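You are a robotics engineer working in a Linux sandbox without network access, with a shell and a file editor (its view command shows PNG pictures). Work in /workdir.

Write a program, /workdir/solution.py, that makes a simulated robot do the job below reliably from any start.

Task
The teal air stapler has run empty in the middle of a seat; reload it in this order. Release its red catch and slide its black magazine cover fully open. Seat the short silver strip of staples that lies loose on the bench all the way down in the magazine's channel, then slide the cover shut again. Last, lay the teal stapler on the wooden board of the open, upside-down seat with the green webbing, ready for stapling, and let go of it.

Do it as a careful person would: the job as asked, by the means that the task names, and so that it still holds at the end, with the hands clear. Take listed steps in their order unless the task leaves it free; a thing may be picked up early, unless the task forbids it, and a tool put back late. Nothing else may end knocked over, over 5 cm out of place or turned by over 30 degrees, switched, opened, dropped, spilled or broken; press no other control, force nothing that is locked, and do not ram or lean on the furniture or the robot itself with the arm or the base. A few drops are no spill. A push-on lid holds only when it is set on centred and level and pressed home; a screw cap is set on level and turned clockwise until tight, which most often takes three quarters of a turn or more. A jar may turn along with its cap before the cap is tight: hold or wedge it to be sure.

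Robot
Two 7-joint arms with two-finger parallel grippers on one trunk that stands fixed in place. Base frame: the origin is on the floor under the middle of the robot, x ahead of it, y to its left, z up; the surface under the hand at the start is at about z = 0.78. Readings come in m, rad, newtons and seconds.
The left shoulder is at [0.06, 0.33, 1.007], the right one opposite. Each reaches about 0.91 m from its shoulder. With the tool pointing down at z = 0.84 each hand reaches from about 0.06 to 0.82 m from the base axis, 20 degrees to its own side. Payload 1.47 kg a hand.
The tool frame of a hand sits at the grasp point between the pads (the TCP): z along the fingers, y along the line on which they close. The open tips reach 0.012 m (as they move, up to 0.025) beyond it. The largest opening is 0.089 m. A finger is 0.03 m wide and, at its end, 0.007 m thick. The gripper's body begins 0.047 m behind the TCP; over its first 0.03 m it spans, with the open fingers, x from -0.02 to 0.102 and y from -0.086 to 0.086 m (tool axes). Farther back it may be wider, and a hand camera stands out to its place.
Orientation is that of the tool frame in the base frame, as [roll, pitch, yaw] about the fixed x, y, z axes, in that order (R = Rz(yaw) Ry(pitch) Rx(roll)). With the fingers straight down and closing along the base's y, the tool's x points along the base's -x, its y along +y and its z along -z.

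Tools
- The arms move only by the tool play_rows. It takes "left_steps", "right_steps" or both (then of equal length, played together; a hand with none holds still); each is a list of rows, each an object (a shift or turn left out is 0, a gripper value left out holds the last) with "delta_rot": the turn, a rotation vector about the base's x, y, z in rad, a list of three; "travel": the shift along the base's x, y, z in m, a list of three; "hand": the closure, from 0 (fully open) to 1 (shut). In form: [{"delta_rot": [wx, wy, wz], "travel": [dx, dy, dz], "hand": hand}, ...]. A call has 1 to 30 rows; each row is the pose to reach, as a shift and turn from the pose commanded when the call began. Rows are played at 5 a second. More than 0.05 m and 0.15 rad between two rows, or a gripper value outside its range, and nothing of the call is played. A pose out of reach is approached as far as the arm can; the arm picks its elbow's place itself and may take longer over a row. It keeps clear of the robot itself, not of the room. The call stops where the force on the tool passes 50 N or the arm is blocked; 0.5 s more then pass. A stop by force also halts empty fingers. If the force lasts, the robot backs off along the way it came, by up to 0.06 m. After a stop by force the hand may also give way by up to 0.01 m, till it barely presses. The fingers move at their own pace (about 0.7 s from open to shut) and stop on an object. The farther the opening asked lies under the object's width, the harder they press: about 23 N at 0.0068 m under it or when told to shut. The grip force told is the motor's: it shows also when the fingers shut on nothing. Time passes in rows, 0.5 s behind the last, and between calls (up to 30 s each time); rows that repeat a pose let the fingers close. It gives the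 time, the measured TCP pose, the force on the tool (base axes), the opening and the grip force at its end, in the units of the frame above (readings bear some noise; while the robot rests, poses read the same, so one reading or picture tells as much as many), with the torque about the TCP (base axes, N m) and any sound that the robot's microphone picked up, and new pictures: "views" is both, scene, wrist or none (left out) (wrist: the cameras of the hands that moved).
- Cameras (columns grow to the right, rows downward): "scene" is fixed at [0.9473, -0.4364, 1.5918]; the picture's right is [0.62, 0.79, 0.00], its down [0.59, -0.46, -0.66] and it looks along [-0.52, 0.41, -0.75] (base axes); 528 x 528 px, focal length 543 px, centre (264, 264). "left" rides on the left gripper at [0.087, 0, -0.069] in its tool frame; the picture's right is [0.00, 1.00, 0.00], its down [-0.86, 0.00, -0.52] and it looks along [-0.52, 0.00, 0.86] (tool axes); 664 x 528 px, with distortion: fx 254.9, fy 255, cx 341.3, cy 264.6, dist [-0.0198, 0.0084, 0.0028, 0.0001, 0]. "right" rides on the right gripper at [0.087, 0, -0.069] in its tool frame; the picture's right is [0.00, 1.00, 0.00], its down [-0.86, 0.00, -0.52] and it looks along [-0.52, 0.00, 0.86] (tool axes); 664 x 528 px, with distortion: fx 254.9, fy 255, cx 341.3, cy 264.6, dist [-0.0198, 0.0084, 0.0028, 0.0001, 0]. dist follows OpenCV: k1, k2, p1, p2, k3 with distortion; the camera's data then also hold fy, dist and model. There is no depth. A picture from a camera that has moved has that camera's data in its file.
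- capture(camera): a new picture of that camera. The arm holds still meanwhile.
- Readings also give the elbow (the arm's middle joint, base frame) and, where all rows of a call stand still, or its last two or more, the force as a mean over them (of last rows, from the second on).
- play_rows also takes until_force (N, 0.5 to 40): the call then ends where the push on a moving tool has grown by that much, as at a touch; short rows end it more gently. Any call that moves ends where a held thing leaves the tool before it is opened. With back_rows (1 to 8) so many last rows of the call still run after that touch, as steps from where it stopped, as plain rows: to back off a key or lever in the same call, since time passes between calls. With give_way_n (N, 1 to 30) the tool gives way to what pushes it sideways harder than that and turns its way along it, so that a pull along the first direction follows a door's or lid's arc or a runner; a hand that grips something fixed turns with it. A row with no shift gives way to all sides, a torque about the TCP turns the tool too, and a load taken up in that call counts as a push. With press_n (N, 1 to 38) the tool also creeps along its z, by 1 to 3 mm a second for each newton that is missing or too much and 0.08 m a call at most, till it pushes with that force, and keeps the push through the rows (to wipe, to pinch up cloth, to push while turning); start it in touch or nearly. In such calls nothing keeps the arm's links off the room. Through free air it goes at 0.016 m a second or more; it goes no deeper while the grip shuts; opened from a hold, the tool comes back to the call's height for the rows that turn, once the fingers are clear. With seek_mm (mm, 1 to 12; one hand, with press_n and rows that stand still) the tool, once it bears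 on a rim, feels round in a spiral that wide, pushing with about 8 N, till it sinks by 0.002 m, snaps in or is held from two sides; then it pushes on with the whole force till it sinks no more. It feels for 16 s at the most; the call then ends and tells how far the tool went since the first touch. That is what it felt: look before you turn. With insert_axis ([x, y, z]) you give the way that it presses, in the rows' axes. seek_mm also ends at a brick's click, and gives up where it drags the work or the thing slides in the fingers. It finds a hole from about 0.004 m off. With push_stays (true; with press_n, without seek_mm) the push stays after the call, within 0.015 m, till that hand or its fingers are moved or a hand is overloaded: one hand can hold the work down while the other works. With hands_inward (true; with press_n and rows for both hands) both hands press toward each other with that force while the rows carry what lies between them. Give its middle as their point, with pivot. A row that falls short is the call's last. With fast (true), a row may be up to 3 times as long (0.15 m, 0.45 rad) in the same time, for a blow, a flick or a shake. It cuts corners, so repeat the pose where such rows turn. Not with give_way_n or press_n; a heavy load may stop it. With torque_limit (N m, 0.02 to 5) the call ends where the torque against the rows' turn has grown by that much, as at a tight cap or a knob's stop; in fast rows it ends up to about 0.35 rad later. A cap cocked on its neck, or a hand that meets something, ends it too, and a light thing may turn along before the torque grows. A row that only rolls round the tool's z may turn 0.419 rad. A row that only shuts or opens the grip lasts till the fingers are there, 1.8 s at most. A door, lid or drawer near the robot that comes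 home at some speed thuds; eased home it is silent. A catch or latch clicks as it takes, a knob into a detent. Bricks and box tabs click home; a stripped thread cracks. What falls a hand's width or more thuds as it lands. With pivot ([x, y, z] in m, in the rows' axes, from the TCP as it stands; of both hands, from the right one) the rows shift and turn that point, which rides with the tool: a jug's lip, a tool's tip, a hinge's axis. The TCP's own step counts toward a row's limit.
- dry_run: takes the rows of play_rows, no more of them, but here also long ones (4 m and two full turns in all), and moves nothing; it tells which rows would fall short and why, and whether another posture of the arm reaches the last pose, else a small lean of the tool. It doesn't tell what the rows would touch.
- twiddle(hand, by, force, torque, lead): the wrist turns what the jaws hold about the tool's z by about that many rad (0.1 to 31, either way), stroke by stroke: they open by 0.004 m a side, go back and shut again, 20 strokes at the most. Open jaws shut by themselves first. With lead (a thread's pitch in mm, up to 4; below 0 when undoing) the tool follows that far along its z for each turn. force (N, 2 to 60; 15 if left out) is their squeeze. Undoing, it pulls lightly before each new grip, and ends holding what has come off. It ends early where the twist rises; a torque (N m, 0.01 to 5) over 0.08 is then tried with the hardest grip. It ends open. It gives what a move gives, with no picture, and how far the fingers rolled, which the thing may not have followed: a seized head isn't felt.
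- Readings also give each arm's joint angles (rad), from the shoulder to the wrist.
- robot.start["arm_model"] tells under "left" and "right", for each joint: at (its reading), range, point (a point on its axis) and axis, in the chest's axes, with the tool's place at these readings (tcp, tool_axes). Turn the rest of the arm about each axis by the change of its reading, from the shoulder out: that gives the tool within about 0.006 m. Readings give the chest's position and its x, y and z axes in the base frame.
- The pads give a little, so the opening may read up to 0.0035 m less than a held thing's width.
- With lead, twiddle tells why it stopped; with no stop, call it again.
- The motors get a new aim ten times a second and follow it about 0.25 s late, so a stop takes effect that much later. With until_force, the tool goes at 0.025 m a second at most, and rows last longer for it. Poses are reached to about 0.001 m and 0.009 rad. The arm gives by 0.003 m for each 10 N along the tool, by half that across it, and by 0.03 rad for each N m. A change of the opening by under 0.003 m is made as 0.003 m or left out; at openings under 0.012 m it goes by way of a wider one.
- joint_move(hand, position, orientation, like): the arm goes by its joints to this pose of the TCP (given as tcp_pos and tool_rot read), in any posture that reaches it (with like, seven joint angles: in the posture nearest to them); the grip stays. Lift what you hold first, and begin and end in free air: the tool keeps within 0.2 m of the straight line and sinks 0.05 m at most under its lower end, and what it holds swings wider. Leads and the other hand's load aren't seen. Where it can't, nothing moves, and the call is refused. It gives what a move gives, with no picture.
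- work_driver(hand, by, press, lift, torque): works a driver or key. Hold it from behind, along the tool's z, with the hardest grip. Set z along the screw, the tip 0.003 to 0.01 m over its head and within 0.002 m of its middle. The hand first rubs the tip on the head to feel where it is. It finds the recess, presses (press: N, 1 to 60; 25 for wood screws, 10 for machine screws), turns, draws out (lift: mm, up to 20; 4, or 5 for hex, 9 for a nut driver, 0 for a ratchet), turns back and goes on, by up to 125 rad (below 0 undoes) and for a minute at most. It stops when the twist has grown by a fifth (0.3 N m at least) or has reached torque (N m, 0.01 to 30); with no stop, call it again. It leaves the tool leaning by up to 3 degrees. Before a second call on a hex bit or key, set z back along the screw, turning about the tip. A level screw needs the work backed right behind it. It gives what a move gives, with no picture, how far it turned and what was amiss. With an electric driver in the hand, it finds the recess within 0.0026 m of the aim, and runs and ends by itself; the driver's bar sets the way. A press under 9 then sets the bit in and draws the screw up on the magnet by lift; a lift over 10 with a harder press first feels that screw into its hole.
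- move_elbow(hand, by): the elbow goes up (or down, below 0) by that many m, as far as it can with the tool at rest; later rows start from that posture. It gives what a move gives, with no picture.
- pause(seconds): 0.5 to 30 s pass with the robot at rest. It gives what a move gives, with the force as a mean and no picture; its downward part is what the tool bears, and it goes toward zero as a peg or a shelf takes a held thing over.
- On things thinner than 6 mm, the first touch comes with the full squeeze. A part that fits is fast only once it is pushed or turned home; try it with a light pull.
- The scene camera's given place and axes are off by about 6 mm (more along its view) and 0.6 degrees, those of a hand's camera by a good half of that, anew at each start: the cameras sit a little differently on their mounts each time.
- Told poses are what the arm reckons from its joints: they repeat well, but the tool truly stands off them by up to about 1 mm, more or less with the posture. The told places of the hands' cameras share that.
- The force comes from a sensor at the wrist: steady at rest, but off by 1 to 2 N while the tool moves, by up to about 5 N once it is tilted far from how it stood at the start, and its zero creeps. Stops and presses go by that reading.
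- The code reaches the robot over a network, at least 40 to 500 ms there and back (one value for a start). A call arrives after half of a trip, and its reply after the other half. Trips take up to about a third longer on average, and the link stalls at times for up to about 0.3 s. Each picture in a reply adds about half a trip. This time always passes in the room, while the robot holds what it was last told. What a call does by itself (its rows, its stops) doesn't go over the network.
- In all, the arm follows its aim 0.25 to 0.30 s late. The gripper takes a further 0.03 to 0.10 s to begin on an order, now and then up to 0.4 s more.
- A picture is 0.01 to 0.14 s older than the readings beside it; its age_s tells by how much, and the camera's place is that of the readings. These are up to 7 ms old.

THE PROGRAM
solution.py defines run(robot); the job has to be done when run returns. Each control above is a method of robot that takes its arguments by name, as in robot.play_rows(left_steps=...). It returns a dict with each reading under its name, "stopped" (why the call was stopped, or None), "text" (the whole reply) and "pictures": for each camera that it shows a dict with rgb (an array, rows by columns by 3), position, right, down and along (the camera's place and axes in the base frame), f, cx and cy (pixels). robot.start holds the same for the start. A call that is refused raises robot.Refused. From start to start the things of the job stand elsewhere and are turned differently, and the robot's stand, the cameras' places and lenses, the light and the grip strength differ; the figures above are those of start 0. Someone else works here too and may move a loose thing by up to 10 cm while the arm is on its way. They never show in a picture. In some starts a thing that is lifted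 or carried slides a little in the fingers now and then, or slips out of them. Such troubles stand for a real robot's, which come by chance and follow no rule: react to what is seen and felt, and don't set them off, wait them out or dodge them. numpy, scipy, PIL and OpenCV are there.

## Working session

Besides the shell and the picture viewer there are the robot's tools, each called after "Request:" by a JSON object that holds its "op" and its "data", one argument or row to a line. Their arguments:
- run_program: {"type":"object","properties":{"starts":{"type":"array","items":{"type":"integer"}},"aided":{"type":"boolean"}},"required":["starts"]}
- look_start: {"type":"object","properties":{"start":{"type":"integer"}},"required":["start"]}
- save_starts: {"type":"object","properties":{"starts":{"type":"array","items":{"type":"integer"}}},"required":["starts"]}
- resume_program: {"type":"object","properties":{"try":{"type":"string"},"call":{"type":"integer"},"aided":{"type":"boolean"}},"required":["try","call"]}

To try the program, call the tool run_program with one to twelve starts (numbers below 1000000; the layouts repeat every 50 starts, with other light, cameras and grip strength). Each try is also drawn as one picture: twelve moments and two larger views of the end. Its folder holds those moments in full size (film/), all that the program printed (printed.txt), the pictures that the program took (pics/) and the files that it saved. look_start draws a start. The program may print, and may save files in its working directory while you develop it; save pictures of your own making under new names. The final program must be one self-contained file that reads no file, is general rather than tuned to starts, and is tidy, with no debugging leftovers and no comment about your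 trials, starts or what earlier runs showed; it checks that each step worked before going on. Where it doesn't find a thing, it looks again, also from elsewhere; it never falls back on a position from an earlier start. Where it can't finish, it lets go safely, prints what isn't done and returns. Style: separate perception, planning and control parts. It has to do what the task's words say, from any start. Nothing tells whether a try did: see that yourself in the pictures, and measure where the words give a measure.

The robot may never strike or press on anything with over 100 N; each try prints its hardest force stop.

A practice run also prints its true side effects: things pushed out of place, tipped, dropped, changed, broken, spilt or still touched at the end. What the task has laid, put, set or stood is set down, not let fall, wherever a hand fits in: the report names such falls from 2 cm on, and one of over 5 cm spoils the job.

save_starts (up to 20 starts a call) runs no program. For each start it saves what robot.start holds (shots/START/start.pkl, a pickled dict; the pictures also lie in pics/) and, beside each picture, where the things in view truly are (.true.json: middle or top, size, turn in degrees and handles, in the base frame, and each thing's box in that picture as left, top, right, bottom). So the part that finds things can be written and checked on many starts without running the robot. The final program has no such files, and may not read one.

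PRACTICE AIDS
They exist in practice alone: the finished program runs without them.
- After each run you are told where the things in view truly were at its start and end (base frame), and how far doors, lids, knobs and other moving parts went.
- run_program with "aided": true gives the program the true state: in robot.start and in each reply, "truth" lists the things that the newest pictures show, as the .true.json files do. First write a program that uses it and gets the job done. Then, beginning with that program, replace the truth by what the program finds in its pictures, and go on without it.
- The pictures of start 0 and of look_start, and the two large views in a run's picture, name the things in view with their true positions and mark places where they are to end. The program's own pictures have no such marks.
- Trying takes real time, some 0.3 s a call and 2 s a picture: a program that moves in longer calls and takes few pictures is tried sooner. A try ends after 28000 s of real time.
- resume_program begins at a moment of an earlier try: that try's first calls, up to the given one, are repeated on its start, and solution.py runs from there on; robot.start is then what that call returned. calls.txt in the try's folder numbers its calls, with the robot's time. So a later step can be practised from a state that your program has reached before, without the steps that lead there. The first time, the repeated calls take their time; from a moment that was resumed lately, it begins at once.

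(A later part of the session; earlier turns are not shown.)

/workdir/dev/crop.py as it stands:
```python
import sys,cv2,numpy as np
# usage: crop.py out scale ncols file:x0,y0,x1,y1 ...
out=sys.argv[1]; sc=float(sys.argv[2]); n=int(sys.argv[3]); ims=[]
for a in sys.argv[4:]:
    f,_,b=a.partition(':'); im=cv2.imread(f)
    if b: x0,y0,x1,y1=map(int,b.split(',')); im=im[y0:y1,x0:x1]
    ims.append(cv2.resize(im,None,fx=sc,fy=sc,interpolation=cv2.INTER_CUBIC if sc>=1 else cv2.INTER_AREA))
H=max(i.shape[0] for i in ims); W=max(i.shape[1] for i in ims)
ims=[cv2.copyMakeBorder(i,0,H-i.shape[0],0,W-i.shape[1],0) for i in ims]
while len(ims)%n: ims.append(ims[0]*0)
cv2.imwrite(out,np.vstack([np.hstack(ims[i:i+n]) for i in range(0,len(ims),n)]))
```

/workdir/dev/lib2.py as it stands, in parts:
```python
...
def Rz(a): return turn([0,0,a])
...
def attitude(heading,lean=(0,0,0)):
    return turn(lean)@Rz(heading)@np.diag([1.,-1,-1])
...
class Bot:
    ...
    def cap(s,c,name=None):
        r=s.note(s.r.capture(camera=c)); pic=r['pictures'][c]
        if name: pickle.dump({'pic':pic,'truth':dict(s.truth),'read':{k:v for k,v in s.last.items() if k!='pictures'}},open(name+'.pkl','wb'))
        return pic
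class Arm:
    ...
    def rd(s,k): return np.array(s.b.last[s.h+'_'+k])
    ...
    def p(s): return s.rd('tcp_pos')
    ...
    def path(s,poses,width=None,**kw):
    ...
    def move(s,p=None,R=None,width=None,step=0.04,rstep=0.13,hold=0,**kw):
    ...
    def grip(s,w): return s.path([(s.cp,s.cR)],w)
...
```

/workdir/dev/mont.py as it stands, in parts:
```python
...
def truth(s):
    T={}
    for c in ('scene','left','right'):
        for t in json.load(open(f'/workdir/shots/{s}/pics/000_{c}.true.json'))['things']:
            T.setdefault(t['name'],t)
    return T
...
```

```bash
cd /workdir; ls runs/010_start17/film runs/010_start17/pics | grep png | xargs; python3 dev/crop.py dev/m.png 1.0 3 runs/010_start17/film/02*.png runs/010_start12/film/02*.png runs/010_start12/film/03*.png runs/010_start17/pics/015_right.png runs/010_start17/pics/018_right.png runs/010_start17/pics/036_right.png
```

```text
00_0s.png 01_5s.png 02_10s.png 03_18s.png 04_28s.png 05_35s.png 06_42s.png 07_49s.png 08_55s.png 09_62s.png 10_68s.png 11_71s.png 000_left.png 000_right.png 000_scene.png 005_right.png 008_right.png 010_right.png 012_right.png 015_right.png 017_right.png 022_right.png 026_right.png 028_right.png 030_right.png 033_right.png 035_right.png 038_right.png 043_right.png 047_right.png 049_right.png 051_right.png 054_right.png 057_right.png[ WARN:0@0.032] global loadsave.cpp:275 findDecoder imread_('runs/010_start17/pics/018_right.png'): can't open/read file: check file path/integrity
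Traceback (most recent call last):
  File "/workdir/dev/crop.py", line 7, in <module>
    ims.append(cv2.resize(im,None,fx=sc,fy=sc,interpolation=cv2.INTER_CUBIC if sc>=1 else cv2.INTER_AREA))
               ~~~~~~~~~~^^^^^^^^^^^^^^^^^^^^^^^^^^^^^^^^^^^^^^^^^^^^^^^^^^^^^^^^^^^^^^^^^^^^^^^^^^^^^^^^
cv2.error: OpenCV(4.12.0) /io/opencv/modules/imgproc/src/resize.cpp:4208: error: (-215:Assertion failed) !ssize.empty() in function 'resize'
```

```bash
cd /workdir; python3 dev/crop.py dev/m.png 0.8 3 runs/010_start17/film/03*.png runs/010_start17/pics/017_right.png runs/010_start17/pics/035_right.png
```

```text
(no output)
```

View /workdir/dev/m.png

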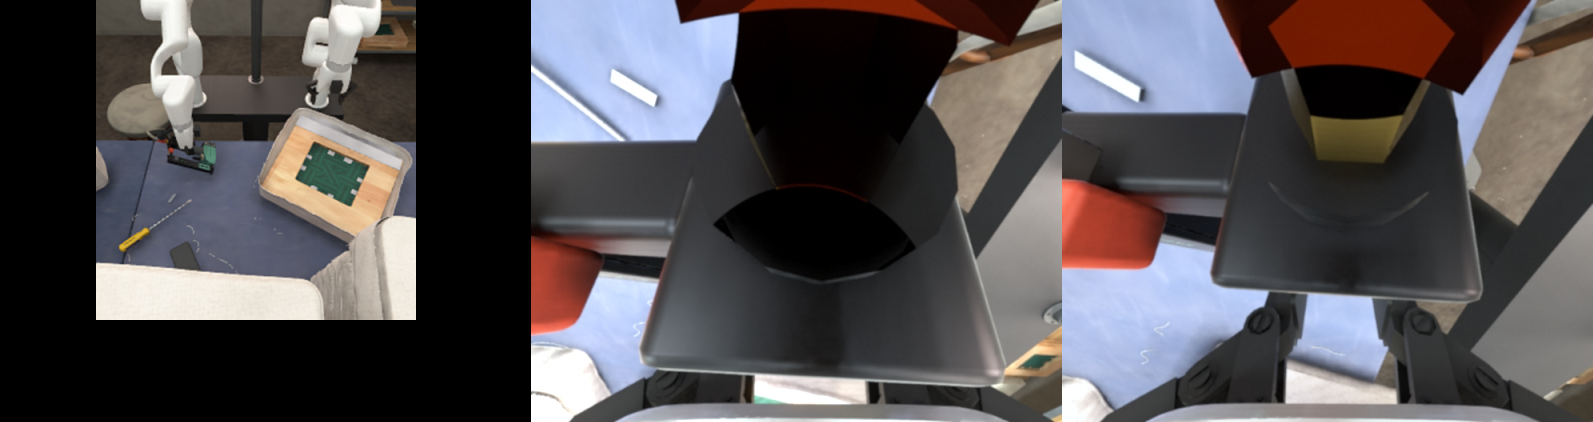

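```bash
cd /workdir; cat > dev/e8.py <<'E'
def run(robot):
    b=Bot(robot); T=b.truth; L=b.left; Rr=b.right
    def frame():
        a=T['air stapler']; c=np.array(a['centre'])*[1,1,0]
        yaw=np.radians(a['yaw']); S=Rz(yaw)
        return yaw,(lambda x,y,z: c+S@np.array([x,y,z]))
    def st(tag=''):
        s=b.last['stopped']; b.cap('right'); c=T['teal stapler catch']['centre']; m=T['teal stapler magazine']['top']
        print('   ',tag,Rr.p[2],Rr.rd('width'),Rr.rd('gripper_force'),'F',Rr.rd('force'),'T',np.round(Rr.rd('torque')@Rr.R,2),'rel',np.round((T['air stapler']['centre']-Rr.p)@Rr.R*1000),'tilt',T['air stapler']['tilt'],'dz',round(c[2]-m[2]-0.019,3),(s or '')[:70])
    L.move([0.42,0.25,1.1])
    A=Rr
    for x in (-0.018,-0.036):
        yaw,W=frame(); R=attitude(yaw); y=0.051
        A.move(W(x,y,0.87),R,width=0.033 if x>-0.03 else 0.029)
        A.move(W(x,y,0.809),step=0.005,until_force=4); st('x=%g'%x)
        A.grip(0); st('grip')
        for z in (0.83,0.87,0.93):
            A.move(W(x,y,z),step=0.006,hold=2); st()
            if A.rd('width')<0.02: break
        else:
            robot.pause(seconds=10); st()
            A.move(W(x,y,0.81),step=0.005,until_force=15)
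        A.grip(0.031); A.move(W(x,y,0.87)); st('end')
E
cat dev/lib2.py dev/e8.py > solution.py
```

```text
(no output)
```

Request:
{"op": "run_program", "data": {
  "starts": [12],
  "aided": true
}}

```text
start 12: the program ran to its end; ended at 63 s after 35 calls; force stops 1, the hardest at 55 N; side effects: stapler slide is still touched; picture: runs/011_start12/film.png
truly, at the start (base frame, m): magazine cover middle [0.556, -0.294, 0.813], slid to 0.0 (shut 0.0, open 0.095); staple strip middle [0.66, -0.34, 0.783], turned -28.0 degrees; teal stapler magazine top [0.57, -0.243, 0.797], turned -106.0 degrees; air stapler middle [0.504, -0.289, 0.803], turned -106.0 degrees; board of the open seat top [0.574, 0.308, 0.85], turned -121.0 degrees; teal stapler catch middle [0.512, -0.361, 0.816], slid to -0.0 (shut 0.0, open 0.01); loose thread middle [0.469, 0.045, 0.781]; loose thread middle [0.578, 0.0, 0.781]; stapler trigger middle [0.532, -0.245, 0.803], turned to -0.0 degrees (shut 0.0, open 17.0); seat cover edge middle [0.569, 0.31, 0.841], its own corners [[0.505, 0.628, 0.882], [0.251, 0.213, 0.882], [0.64, 0.012, 0.885], [0.869, 0.388, 0.886]], 36% lying open; open seat middle [0.572, 0.305, 0.817], turned -121.0 degrees; loose thread middle [0.731, -0.463, 0.781]
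truly, at the end (base frame, m): magazine cover middle [0.585, -0.323, 0.888], slid to 0.0001 (shut 0.0, open 0.095); staple strip middle [0.66, -0.34, 0.783], turned -28.0 degrees; teal stapler magazine top [0.612, -0.276, 0.898], turned -103.0 degrees; air stapler middle [0.593, -0.325, 0.836], turned -103.0 degrees; board of the open seat top [0.574, 0.308, 0.85], turned -121.0 degrees; stapler trigger middle [0.604, -0.28, 0.861], turned to -0.0 degrees (shut 0.0, open 17.0); teal stapler catch middle [0.565, -0.391, 0.851], slid to 0.0001 (shut 0.0, open 0.01); loose thread middle [0.789, -0.247, 0.781]; loose thread middle [0.731, -0.463, 0.781]; flat screwdriver middle [0.767, -0.374, 0.791], turned 132.0 degrees; loose thread middle [0.847, -0.219, 0.781]; seat cover edge middle [0.569, 0.31, 0.841], its own corners [[0.505, 0.628, 0.882], [0.251, 0.213, 0.882], [0.64, 0.012, 0.885], [0.869, 0.388, 0.886]], 36% lying open; loose thread middle [0.578, 0.0, 0.781]; seat wadding middle [0.379, 0.421, 0.841], its own corners [[0.455, 0.57, 0.852], [0.281, 0.3, 0.854], [0.281, 0.243, 0.829], [0.492, 0.589, 0.829]], 86% lying open; striped phone middle [0.918, -0.245, 0.785], turned -150.0 degrees; open seat middle [0.572, 0.305, 0.817], turned -121.0 degrees
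truly, parts that move: magazine cover slides from 0 (shut) to 95 (open) mm: 0 at the start, 0 to 0.5 on the way, 0.1 at the end; teal stapler catch slides from 0 (shut) to 10 (open) mm: -0 at the start, -0 to 0.1 on the way, 0.1 at the end; stapler trigger turns from 0 (shut) to 17 (open) degrees: -0 at the start, -0 to -0 on the way, -0 at the end
    x=-0.018 0.8095 0.0332 0.0 F [0.  0.2 0.1] T [ 0.01  0.04 -0.01] rel [17. 51.  7.] tilt 0 dz -0.0 
    grip 0.8099 0.026 20.9 F [ 0.5 -2.1  2.5] T [-0.03  0.06 -0.08] rel [17. 51.  7.] tilt 0 dz -0.0 
     0.8301 0.0264 20.6 F [-0.5  0.4 -9.6] T [0.58 0.16 0.06] rel [17. 51.  9.] tilt 2 dz 0.0 
     0.8699 0.0273 21.3 F [ 0.   0.1 -9.4] T [0.55 0.13 0.02] rel [17. 51. 11.] tilt 4 dz -0.001 
     0.9301 0.0211 20.8 F [-1.2  1.  -8.6] T [-0.13  0.21  0.21] rel [16.  1. 76.] tilt 89 dz -0.041 
     0.9301 0.0211 20.8 F [-1.2  1.  -8.6] T [-0.13  0.21  0.21] rel [16.  1. 76.] tilt 89 dz -0.041 
    end 0.8701 0.0313 0.0 F [-0.1  0.4  0.4] T [ 0.03  0.03 -0.02] rel [25.  0. 30.] tilt 90 dz -0.061 
    x=-0.036 0.8703 0.0325 16.3 F [-5.6  0.3  2.4] T [-0.55 -0.11  0.13] rel [33. 15. 31.] tilt 69 dz -0.058 stopped in row 2 (right hand): the force on the tool changed by as muc
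    grip 0.8704 0.0325 16.1 F [-6.7  0.9  3.4] T [-0.72  0.08  0.21] rel [33. 14. 31.] tilt 70 dz -0.058 
     0.8692 0.0353 16.0 F [-7.4 -0.5  5.3] T [-0.77 -0.01  0.27] rel [33. 17. 30.] tilt 64 dz -0.054 stopped in row 7 (right hand): the force on the tool passed its limit 
     0.8701 0.0341 14.4 F [-1.8 -1.1  3.5] T [-0.26 -0.03  0.2 ] rel [34. 16. 31.] tilt 66 dz -0.056 
     0.9284 0.0223 19.6 F [-1.5  0.6 -9.6] T [-0.08 -0.03  0.27] rel [37.  5. 38.] tilt 82 dz -0.057 
     0.9284 0.0223 19.6 F [-1.5  0.6 -9.6] T [-0.08 -0.03  0.27] rel [37.  5. 38.] tilt 82 dz -0.058 
    end 0.87 0.0313 0.7 F [-0.5  0.5 -0.1] T [ 0.01  0.03 -0.02] rel [40.  5. 33.] tilt 89 dz -0.066
```

```bash
cd /workdir; ls; ls dev runs; cat dev/lib2.py; cat dev/e5.py
```

```text
dev
pics
runs
shots
solution.py
start0
dev:
crop.py
e1.py
e2.py
e3.py
e4.py
e5.py
e6.py
e7.py
e8.py
geo.py
kin.py
lib.py
lib2.py
m.png
m2.png
mont.py

runs:
003_start0
004_start0
005_start0
006_start0
007_start0
008_start0
009_start12
010_start12
010_start17
011_start12
import numpy as np, cv2, pickle
from scipy.spatial.transform import Rotation as Rot
UP=np.array([0,0,1.])
def turn(v): return Rot.from_rotvec(v).as_matrix()
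def Rz(a): return turn([0,0,a])
def wrap(a): return (a+np.pi)%(2*np.pi)-np.pi
def flat(a): return np.array([np.cos(a),np.sin(a),0])
def attitude(heading,lean=(0,0,0)):
    return turn(lean)@Rz(heading)@np.diag([1.,-1,-1])
def split(R):
    ax=np.cross(-UP,R[:,2]); s=np.linalg.norm(ax)
    lean=ax/s*np.arctan2(s,-R[2,2]) if s>1e-9 else np.zeros(3)
    x=turn(-lean)@R[:,0]
    return np.arctan2(x[1],x[0]),lean
def tip(w): return np.interp(w,[0,0.014,0.022,0.036,0.054,0.071,0.089],[0.0248,0.0253,0.0254,0.0245,0.0225,0.0184,0.0123])
CAMP=np.array([0.087,0,-0.069]); CAMA=np.array([-0.5163,0,0.8564])
class Bot:
    def __init__(s,robot):
        s.r=robot; s.last=dict(robot.start); s.truth={}; s.note(robot.start)
        s.left=Arm(s,'left'); s.right=Arm(s,'right')
    def note(s,r):
        s.last.update(r)
        for x in r.get('truth') or []: s.truth[x['name']]=x
        return r
    def cap(s,c,name=None):
        r=s.note(s.r.capture(camera=c)); pic=r['pictures'][c]
        if name: pickle.dump({'pic':pic,'truth':dict(s.truth),'read':{k:v for k,v in s.last.items() if k!='pictures'}},open(name+'.pkl','wb'))
        return pic
class Arm:
    def __init__(s,b,h):
        s.b=b; s.h=h; s.sync(); s.sh=np.array([0.06,0.33 if h=='left' else -0.33,1.007]); s.sgn=1 if h=='left' else -1
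    def rd(s,k): return np.array(s.b.last[s.h+'_'+k])
    @property
    def p(s): return s.rd('tcp_pos')
    @property
    def R(s): return Rot.from_euler('xyz',s.rd('tool_rot')).as_matrix()
    def sync(s): s.cp,s.cR=s.p,s.R
    def az(s,p,R):
        d=p-0.2*R[:,2]-s.sh; return np.arctan2(d[1],d[0])
    def path(s,poses,width=None,**kw):
        while poses:
            part,poses=poses[:30],poses[30:]
            rows=[{'travel':(p-s.cp).tolist(),'delta_rot':Rot.from_matrix(R@s.cR.T).as_rotvec().tolist()} for p,R in part]
            if width is not None:
                for r in rows: r['hand']=float(np.clip(1-width/0.089,0,1))
            r=s.b.note(s.b.r.play_rows(**{s.h+'_steps':rows},**kw))
            if r['stopped'] or 'out of reach' in r['text']:
                s.sync(); return r
            s.cp,s.cR=part[-1]
        return r
    def move(s,p=None,R=None,width=None,step=0.04,rstep=0.13,hold=0,**kw):
        p=s.cp if p is None else np.array(p,float); R=s.cR if R is None else R
        h0,l0=split(s.cR); h1,l1=split(R)
        dh=wrap(h1-h0)
        j=s.rd('joint angles')[6]+s.sgn*(dh-wrap(s.az(p,R)-s.az(s.cp,s.cR)))
        if abs(j)>np.pi and abs(dh)>0.3: dh-=s.sgn*np.sign(j)*2*np.pi
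        n=max(1,int(np.ceil(max(np.linalg.norm(p-s.cp)/step,(np.hypot(dh,np.linalg.norm(l1-l0)))/rstep))))
        poses=[(s.cp+(p-s.cp)*t,attitude(h0+dh*t,l0+(l1-l0)*t)) for t in np.arange(1,n+1)/n]
        return s.path(poses+[poses[-1]]*hold,width,**kw)
    def grip(s,w): return s.path([(s.cp,s.cR)],w)
    def brief(s,tag=''):
        r=s.b.last;h=s.h; hd,ln=split(s.R)
        print(tag,h[0],'t',r['time_s'],'p',r[h+'_tcp_pos'],'hd %.1f'%np.degrees(hd),'F',r[h+'_force'],'w',r[h+'_width'],'g',r[h+'_gripper_force'],'q',np.round(r[h+'_joint angles'],1).tolist(),(r['stopped'] or '')[:60],[l[:170] for l in r['text'].split('\n') if not l.startswith(('left_','right_','chest','time','stopped','left joints','right joints'))] or '')
def look_pose(target,heading,tilt,dist):
    R=attitude(heading)
    R=turn(R[:,1]*-(tilt-np.arcsin(0.5163)))@R
    return np.array(target)-R@CAMA*dist-R@CAMP,R
def run(robot):
    b=Bot(robot); T=b.truth; L=b.left; Rr=b.right
    def frame():
        a=T['air stapler']; c=np.array(a['centre'])*[1,1,0]
        yaw=np.radians(a['yaw']); S=Rz(yaw)
        return yaw,(lambda x,y,z: c+S@np.array([x,y,z]))
    def st(h='right'):
        b.cap(h); print('   catch',T['teal stapler catch']['now'],'cover',T['magazine cover']['now'],T['air stapler']['centre'],T['air stapler']['yaw'],T['air stapler']['tilt'],{k:v for k,v in T['staple strip'].items() if k!='name'})
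    yaw,W=frame()
    L.move([0.42,0.2,1.05]); L.move(None,attitude(np.pi/2)); L.brief()
    R=attitude(yaw+np.pi)
    Rr.move(W(-0.012,-0.018,0.95),R,width=0.055)
    Rr.move(W(-0.012,-0.018,0.86))
    Rr.move(W(-0.012,-0.018,0.810),step=0.005,until_force=4); Rr.brief()
    Rr.grip(0); Rr.brief()
    Rr.move(W(-0.012,-0.018,0.83),step=0.005,hold=3); Rr.brief(); st()
    R=attitude(np.pi/2)
    Rr.move([0.43,-0.17,0.83],R,step=0.015,rstep=0.1,hold=3); Rr.brief()
    Rr.move([0.43,-0.17,0.810],step=0.004,hold=2); Rr.brief()
    Rr.grip(0.055)
    Rr.move([0.43,-0.17,0.88]); st()
    yaw,W=frame()
    R=attitude(yaw)
    Rr.move(W(0.065,0.043,0.88),R,width=0); Rr.brief()
    RL=attitude(yaw+np.pi)
    L.move(W(-0.105,-0.005,0.95),RL,width=0); L.brief()
    L.move(W(-0.105,-0.005,0.86))
    L.move(W(-0.105,-0.005,0.84),step=0.003,until_force=3); L.brief()
    r=b.note(robot.play_rows(left_steps=[{}]*6,press_n=12,push_stays=True)); L.brief(); L.sync()
    Rr.move(W(0.065,0.043,0.8435),step=0.005,until_force=3)
    Rr.move(W(0.065,0.022,0.8435),step=0.002,until_force=5); Rr.brief()
    Rr.move(W(0.065,0.04,0.8435),step=0.005)
    Rr.move(W(0.065,0.04,0.87))
    Rr.move(W(0.0404,0.051,0.87),width=0.034,hold=3)
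    Rr.move(W(0.0404,0.051,0.841),step=0.005,until_force=3)
    Rr.grip(0); Rr.brief()
    Rr.move(W(0.0404+0.102,0.051,0.841),step=0.005,until_force=6); Rr.brief()
    Rr.grip(0.034)
    Rr.move(W(0.135,0.051,0.88)); st()
    L.move(W(-0.105,-0.005,0.92)); L.move([0.48,0.05,1.0],attitude(0),width=0.02); L.brief()
    # strip
    s=T['staple strip']; c=np.array(s['centre'])*[1,1,0]; a=np.radians(s['yaw'])
    R=attitude(a-np.pi/2)
    Rr.move(c+UP*0.88,R,width=0.054); Rr.brief(); st()
    Rr.move(c+UP*0.815); st()
    Rr.move(c+UP*0.795,step=0.003,until_force=3); Rr.brief()
    Rr.move(Rr.p+UP*0.0025,step=0.003)
    Rr.grip(0); Rr.brief()
    z=Rr.p[2]
    Rr.move(c+UP*0.86,step=0.01); Rr.brief(); st()
    off=z-0.783
    H=np.array([0.6,-0.15,0.85])
    R=attitude(-np.pi/2,[np.pi/4,0,0]); print(R)
    Rr.move(H-R[:,2]*off,R,step=0.02); Rr.brief(); st()
    RL=attitude(0,[-np.pi/4,0,0]); print(RL)
    L.move(H-RL[:,2]*0.08+UP*0.03,RL,width=0.02); L.brief(); st('left')
    L.move(H-RL[:,2]*0.06); L.brief(); st('left')
    L.move(H-RL[:,2]*(tip(0.006)+0.001),step=0.005,until_force=3); L.brief(); st('left'); st(); b.cap('scene')
    L.grip(0); L.brief(); Rr.brief(); st('left')
    Rr.grip(0.054); L.brief(); Rr.brief(); st('left')
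    Rr.move(Rr.cp-R[:,2]*0.06,step=0.01); st()
    Rr.move([0.5,-0.45,0.98],attitude(0)); Rr.brief()
    RL=attitude(yaw)
    L.move(W(-0.058,0.051,0.87),RL,step=0.02); L.brief(); st('left')
    L.move(W(-0.058,0.051,0.847),step=0.005); L.brief(); st('left')
    L.move(W(-0.058,0.051,0.83),step=0.002,until_force=3); L.brief(); st('left')
    L.grip(0.014); st('left')
    L.move(W(-0.058,0.051,0.88),step=0.005); st('left')
```

```bash
cd /workdir; cat dev/e6.py; cat dev/e8.py; cat dev/geo.py dev/mont.py dev/crop.py dev/kin.py
```

```text
def run(robot):
    b=Bot(robot); T=b.truth; L=b.left; Rr=b.right
    def frame():
        a=T['air stapler']; c=np.array(a['centre'])*[1,1,0]
        yaw=np.radians(a['yaw']); S=Rz(yaw)
        return yaw,(lambda x,y,z: c+S@np.array([x,y,z]))
    def st(h='right'):
        b.cap(h); print('   catch',T['teal stapler catch']['now'],T['teal stapler catch']['centre'],'cover',T['magazine cover']['now'],T['air stapler']['centre'],T['air stapler']['yaw'],T['air stapler']['tilt'],T['staple strip']['centre'],T['teal stapler magazine']['top'])
    b.cap('scene'); st('left')
    yaw,W=frame()
    RL=attitude(yaw+np.pi); R=attitude(yaw)
    L.move(W(-0.105,-0.005,0.92),RL,width=0); L.brief()
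    L.move(W(-0.105,-0.005,0.86))
    L.move(W(-0.105,-0.005,0.84),step=0.003,until_force=3); L.brief(); st('left')
    r=b.note(robot.play_rows(left_steps=[{}]*6,press_n=10,push_stays=True)); L.brief(); L.sync()
    Rr.move(W(0.1354,0.051,0.89),R,width=0.034); st()
    Rr.move(W(0.1354,0.051,0.841),step=0.005,until_force=3)
    Rr.grip(0); Rr.brief()
    Rr.move(W(0.034,0.051,0.841),step=0.005,until_force=6); Rr.brief(); st()
    Rr.grip(0.034)
    Rr.move(W(0.04,0.051,0.87)); st()
    Rr.move(W(0.065,0.013,0.87),attitude(yaw+np.pi/2),width=0.034); st(); Rr.brief()
    Rr.move(W(0.065,0.018,0.87))
    Rr.move(W(0.065,0.018,0.843),step=0.005,until_force=3); Rr.brief()
    Rr.grip(0); Rr.brief()
    Rr.move(W(0.065,0.031,0.843),step=0.002,until_force=5); Rr.brief(); st()
    Rr.grip(0.034)
    Rr.move(W(0.065,0.031,0.9)); st()
    Rr.move([0.45,-0.45,1.0])
    L.move(L.cp+UP*0.04); L.brief(); L.sync()
    st('left'); yaw,W=frame()
    for x in (0.0,0.015,0.028):
        L.move(W(x,-0.018,0.87),width=0.055)
        L.move(W(x,-0.018,0.810),step=0.005,until_force=4); L.brief()
        L.grip(0); L.brief()
        L.move(W(x,-0.018,0.86),step=0.005,hold=3); L.brief(); print(L.rd('torque')); st('left')
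        if x<0.02:
            L.move(W(x,-0.018,0.81),step=0.005); L.grip(0.055); L.move(W(x,-0.018,0.87)); st('left'); yaw,W=frame()
    L.move(W(x,-0.018,0.935),step=0.01); L.brief();print(L.rd('torque')); st('left')
    B=T['board of the open seat']; by=np.radians(B['yaw']); c=np.array(B['top'])*[1,1,0]+Rz(by)@[0.14,0.03,0]
    y2=by-np.pi/2
    p=c+Rz(y2)@[x,-0.018,0]
    L.move(p+UP*0.935,attitude(y2+np.pi),step=0.015,rstep=0.08); L.brief();print(L.rd('torque')); st('left'); b.cap('scene')
    L.move(p+UP*0.875,step=0.003,until_force=7); L.brief(); st('left')
    L.grip(0.055); st('left')
    L.move(p+UP*1.0); st('left'); b.cap('scene')
    robot.pause(seconds=5); st('scene')
def run(robot):
    b=Bot(robot); T=b.truth; L=b.left; Rr=b.right
    def frame():
        a=T['air stapler']; c=np.array(a['centre'])*[1,1,0]
        yaw=np.radians(a['yaw']); S=Rz(yaw)
        return yaw,(lambda x,y,z: c+S@np.array([x,y,z]))
    def st(tag=''):
        s=b.last['stopped']; b.cap('right'); c=T['teal stapler catch']['centre']; m=T['teal stapler magazine']['top']
        print('   ',tag,Rr.p[2],Rr.rd('width'),Rr.rd('gripper_force'),'F',Rr.rd('force'),'T',np.round(Rr.rd('torque')@Rr.R,2),'rel',np.round((T['air stapler']['centre']-Rr.p)@Rr.R*1000),'tilt',T['air stapler']['tilt'],'dz',round(c[2]-m[2]-0.019,3),(s or '')[:70])
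    L.move([0.42,0.25,1.1])
    A=Rr
    for x in (-0.018,-0.036):
        yaw,W=frame(); R=attitude(yaw); y=0.051
        A.move(W(x,y,0.87),R,width=0.033 if x>-0.03 else 0.029)
        A.move(W(x,y,0.809),step=0.005,until_force=4); st('x=%g'%x)
        A.grip(0); st('grip')
        for z in (0.83,0.87,0.93):
            A.move(W(x,y,z),step=0.006,hold=2); st()
            if A.rd('width')<0.02: break
        else:
            robot.pause(seconds=10); st()
            A.move(W(x,y,0.81),step=0.005,until_force=15)
        A.grip(0.031); A.move(W(x,y,0.87)); st('end')
import numpy as np, cv2, pickle, json
from scipy.spatial.transform import Rotation as Rot
def Rz(a): return Rot.from_rotvec([0,0,a]).as_matrix()
def loadpic(png):
    d=json.load(open(png[:-4]+'.json')); d['rgb']=cv2.imread(png)[:,:,::-1].copy(); return d
def proj(pic,P):
    R=np.array([pic['right'],pic['down'],pic['along']]); q=(np.asarray(P,float)-pic['position'])@R.T
    x=q[...,0]/q[...,2]; y=q[...,1]/q[...,2]
    k1,k2,p1,p2,k3=pic.get('dist',[0]*5); r2=x*x+y*y; g=1+r2*(k1+r2*(k2+r2*k3))
    xd=x*g+2*p1*x*y+p2*(r2+2*x*x); yd=y*g+p1*(r2+2*y*y)+2*p2*x*y
    return np.stack([pic['f']*xd+pic['cx'],pic.get('fy',pic['f'])*yd+pic['cy']],-1)
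def ray(pic,uv):
    K=np.array([[pic['f'],0,pic['cx']],[0,pic.get('fy',pic['f']),pic['cy']],[0,0,1.]])
    n=cv2.undistortPoints(np.array(uv,float).reshape(-1,1,2),K,np.array(pic.get('dist',[0]*5),float)).reshape(-1,2)
    R=np.array([pic['right'],pic['down'],pic['along']]); d=np.c_[n,np.ones(len(n))]@R
    return d/np.linalg.norm(d,axis=1,keepdims=True)
def rect(pic,o,yaw,z,xr,yr,res,grid=0.01):
    xs=np.arange(xr[0],xr[1],res); ys=np.arange(yr[1],yr[0],-res)
    X,Y=np.meshgrid(xs,ys); P=np.stack([X,Y,X*0],-1)@Rz(yaw).T+[o[0],o[1],z]
    uv=proj(pic,P).astype(np.float32)
    im=cv2.remap(np.ascontiguousarray(pic['rgb'][:,:,::-1]),uv[...,0],uv[...,1],cv2.INTER_CUBIC)
    if grid:
        ov=im.copy()
        for x in np.arange(np.ceil(xr[0]/grid),xr[1]/grid)*grid:
            c=int(round((x-xr[0])/res)); cv2.line(ov,(c,0),(c,im.shape[0]),(0,255,255),1); cv2.putText(im,'%d'%round(x*1000),(c-10,12),0,0.38,(0,255,255),1)
        for y in np.arange(np.ceil(yr[0]/grid),yr[1]/grid)*grid:
            c=int(round((yr[1]-y)/res)); cv2.line(ov,(0,c),(im.shape[1],c),(0,255,255),1); cv2.putText(im,'%d'%round(y*1000),(0,c+4),0,0.38,(0,255,255),1)
        im=cv2.addWeighted(im,0.8,ov,0.2,0)
    return im
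import pickle,sys,json,numpy as np,cv2
def load(s): return pickle.load(open(f'/workdir/shots/{s}/start.pkl','rb'))
def truth(s):
    T={}
    for c in ('scene','left','right'):
        for t in json.load(open(f'/workdir/shots/{s}/pics/000_{c}.true.json'))['things']:
            T.setdefault(t['name'],t)
    return T
if __name__=='__main__':
    cam=sys.argv[1]; ss=list(map(int,sys.argv[2:]))
    ims=[]
    for s in ss:
        im=load(s)['pictures'][cam]['rgb'][:,:,::-1].copy()
        cv2.putText(im,str(s),(5,25),0,0.9,(0,255,255),2); ims.append(im)
    n=3
    while len(ims)%n: ims.append(ims[0]*0)
    cv2.imwrite('/workdir/dev/m.png',np.vstack([np.hstack(ims[i:i+n]) for i in range(0,len(ims),n)]))
import sys,cv2,numpy as np
# usage: crop.py out scale ncols file:x0,y0,x1,y1 ...
out=sys.argv[1]; sc=float(sys.argv[2]); n=int(sys.argv[3]); ims=[]
for a in sys.argv[4:]:
    f,_,b=a.partition(':'); im=cv2.imread(f)
    if b: x0,y0,x1,y1=map(int,b.split(',')); im=im[y0:y1,x0:x1]
    ims.append(cv2.resize(im,None,fx=sc,fy=sc,interpolation=cv2.INTER_CUBIC if sc>=1 else cv2.INTER_AREA))
H=max(i.shape[0] for i in ims); W=max(i.shape[1] for i in ims)
ims=[cv2.copyMakeBorder(i,0,H-i.shape[0],0,W-i.shape[1],0) for i in ims]
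while len(ims)%n: ims.append(ims[0]*0)
cv2.imwrite(out,np.vstack([np.hstack(ims[i:i+n]) for i in range(0,len(ims),n)]))
import numpy as np, pickle
from scipy.spatial.transform import Rotation as Rot
class Kin:
    def __init__(s,m,chest=(0,0,1.007)):
        s.at=np.array(m['at']); s.lo,s.hi=np.array(m['range']).T
        s.pt=np.array(m['point'])+chest; s.ax=np.array(m['axis']); s.ax/=np.linalg.norm(s.ax,axis=1,keepdims=True)
        s.tcp=np.array(m['tcp'])+chest; s.R=Rot.from_matrix(np.array(m['tool_axes']).T).as_matrix()
    def fk(s,q):
        R=np.eye(3); t=np.zeros(3); P=[];A=[]
        for i in range(7):
            P.append(R@s.pt[i]+t); A.append(R@s.ax[i])
            Q=Rot.from_rotvec(s.ax[i]*(q[i]-s.at[i])).as_matrix()
            t=t+R@(s.pt[i]-Q@s.pt[i]); R=R@Q
        return R@s.tcp+t,R@s.R,np.array(P),np.array(A)
    def ik(s,p,R,q0,ref=None,it=100):
        q=np.array(q0,float); ref=q.copy() if ref is None else np.array(ref)
        for k in range(it):
            pp,RR,P,A=s.fk(q)
            e=np.r_[p-pp,0.3*Rot.from_matrix(R@RR.T).as_rotvec()]
            J=np.vstack([np.cross(A,pp-P).T,0.3*A.T])
            Ji=J.T@np.linalg.inv(J@J.T+1e-4*np.eye(6))
            dq=Ji@e+(np.eye(7)-Ji@J)@(ref-q)*(0.2 if k<it-20 else 0)
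            dq*=min(1,0.3/max(1e-9,abs(dq).max()))
            q=np.clip(q+dq,s.lo,s.hi)
        return q,np.linalg.norm(e)
```

View /workdir/start0/pics/000_scene.png

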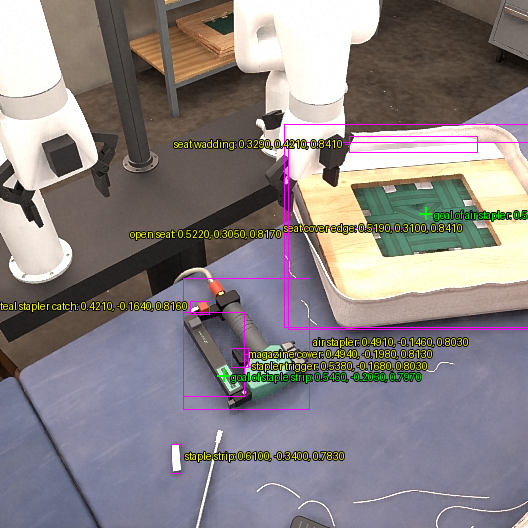

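```bash
cd /workdir; ls runs/003_start0 runs/003_start0/pics; cat start0/pics/000_scene.true.json 2>/dev/null | head -50; python3 -c "
import sys; sys.path.insert(0,'dev')
from mont import *
T=truth(0)
for k,v in T.items(): print(k,{a:b for a,b in v.items() if a not in('name','box')})
"
```

```text
runs/003_start0:
calls.txt
film
film.png
pics
printed.txt
solution.py
v0.pkl
v1.pkl
v2.pkl
v3.pkl
v4.pkl
v5.pkl
v6.pkl
v7.pkl

runs/003_start0/pics:
000_left.json
000_left.png
000_right.json
000_right.png
000_scene.json
000_scene.png
006_right.json
006_right.png
011_right.json
011_right.png
016_right.json
016_right.png
021_right.json
021_right.png
026_right.json
026_right.png
031_right.json
031_right.png
036_right.json
036_right.png
041_right.json
041_right.png
magazine cover {'centre': [0.494, -0.198, 0.813], 'handles': [[0.444, -0.192, 0.82]], 'moves': 'slides', 'axis': [-0.99, 0.13, 0.0], 'now': 0.0, 'shut_open': [0.0, 0.095]}
staple strip {'centre': [0.61, -0.34, 0.783], 'size': [0.04, 0.012, 0.006], 'yaw': -28.0, 'tilt': 0, 'foot_top_z': [0.78, 0.786]}
teal stapler magazine {'top': [0.546, -0.205, 0.797], 'size': [0.093, 0.009], 'yaw': 173.0}
air stapler {'centre': [0.491, -0.146, 0.803], 'size': [0.253, 0.144, 0.046], 'yaw': 173.0, 'tilt': 0, 'foot_top_z': [0.78, 0.826]}
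board of the open seat {'top': [0.524, 0.308, 0.85], 'size': [0.42, 0.4], 'yaw': -121.0}
loose thread {'centre': [0.419, 0.045, 0.781], 'corners': [[0.45, 0.036, 0.781], [0.39, 0.057, 0.781], [0.39, 0.057, 0.781], [0.45, 0.036, 0.781]], 'top_z': 0.781}
teal stapler catch {'centre': [0.421, -0.164, 0.816], 'handles': [[0.423, -0.161, 0.82]], 'moves': 'slides', 'axis': [0.13, 0.99, 0.0], 'now': -0.0, 'shut_open': [0.0, 0.01]}
stapler trigger {'centre': [0.538, -0.168, 0.803], 'moves': 'turns', 'axis': [0.0, 0.0, -1.0], 'pivot': [0.556, -0.165, 0.803], 'now': -0.0, 'shut_open': [0.0, 17.0]}
seat cover edge {'centre': [0.519, 0.31, 0.841], 'corners': [[0.817, 0.398, 0.886], [0.455, 0.628, 0.882], [0.201, 0.213, 0.882], [0.59, 0.012, 0.885]], 'top_z': 0.887, 'own_corners': [[0.455, 0.628, 0.882], [0.201, 0.213, 0.882], [0.59, 0.012, 0.885], [0.819, 0.388, 0.886]], 'lies_open': 0.36}
open seat {'centre': [0.522, 0.305, 0.817], 'size': [0.482, 0.43, 0.074], 'yaw': -121.0, 'tilt': 0, 'foot_top_z': [0.78, 0.854]}
seat wadding {'centre': [0.329, 0.421, 0.841], 'corners': [[0.443, 0.589, 0.829], [0.431, 0.597, 0.848], [0.219, 0.251, 0.851], [0.231, 0.243, 0.829]], 'top_z': 0.856, 'own_corners': [[0.405, 0.57, 0.852], [0.231, 0.3, 0.854], [0.231, 0.243, 0.829], [0.443, 0.589, 0.829]], 'lies_open': 0.86}
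```

```bash
cd /workdir; python3 dev/crop.py dev/m.png 0.9 2 runs/003_start0/pics/006_right.png runs/003_start0/pics/011_right.png runs/003_start0/pics/016_right.png runs/003_start0/pics/021_right.png runs/003_start0/pics/026_right.png runs/003_start0/pics/036_right.png
```

```text
(no output)
```

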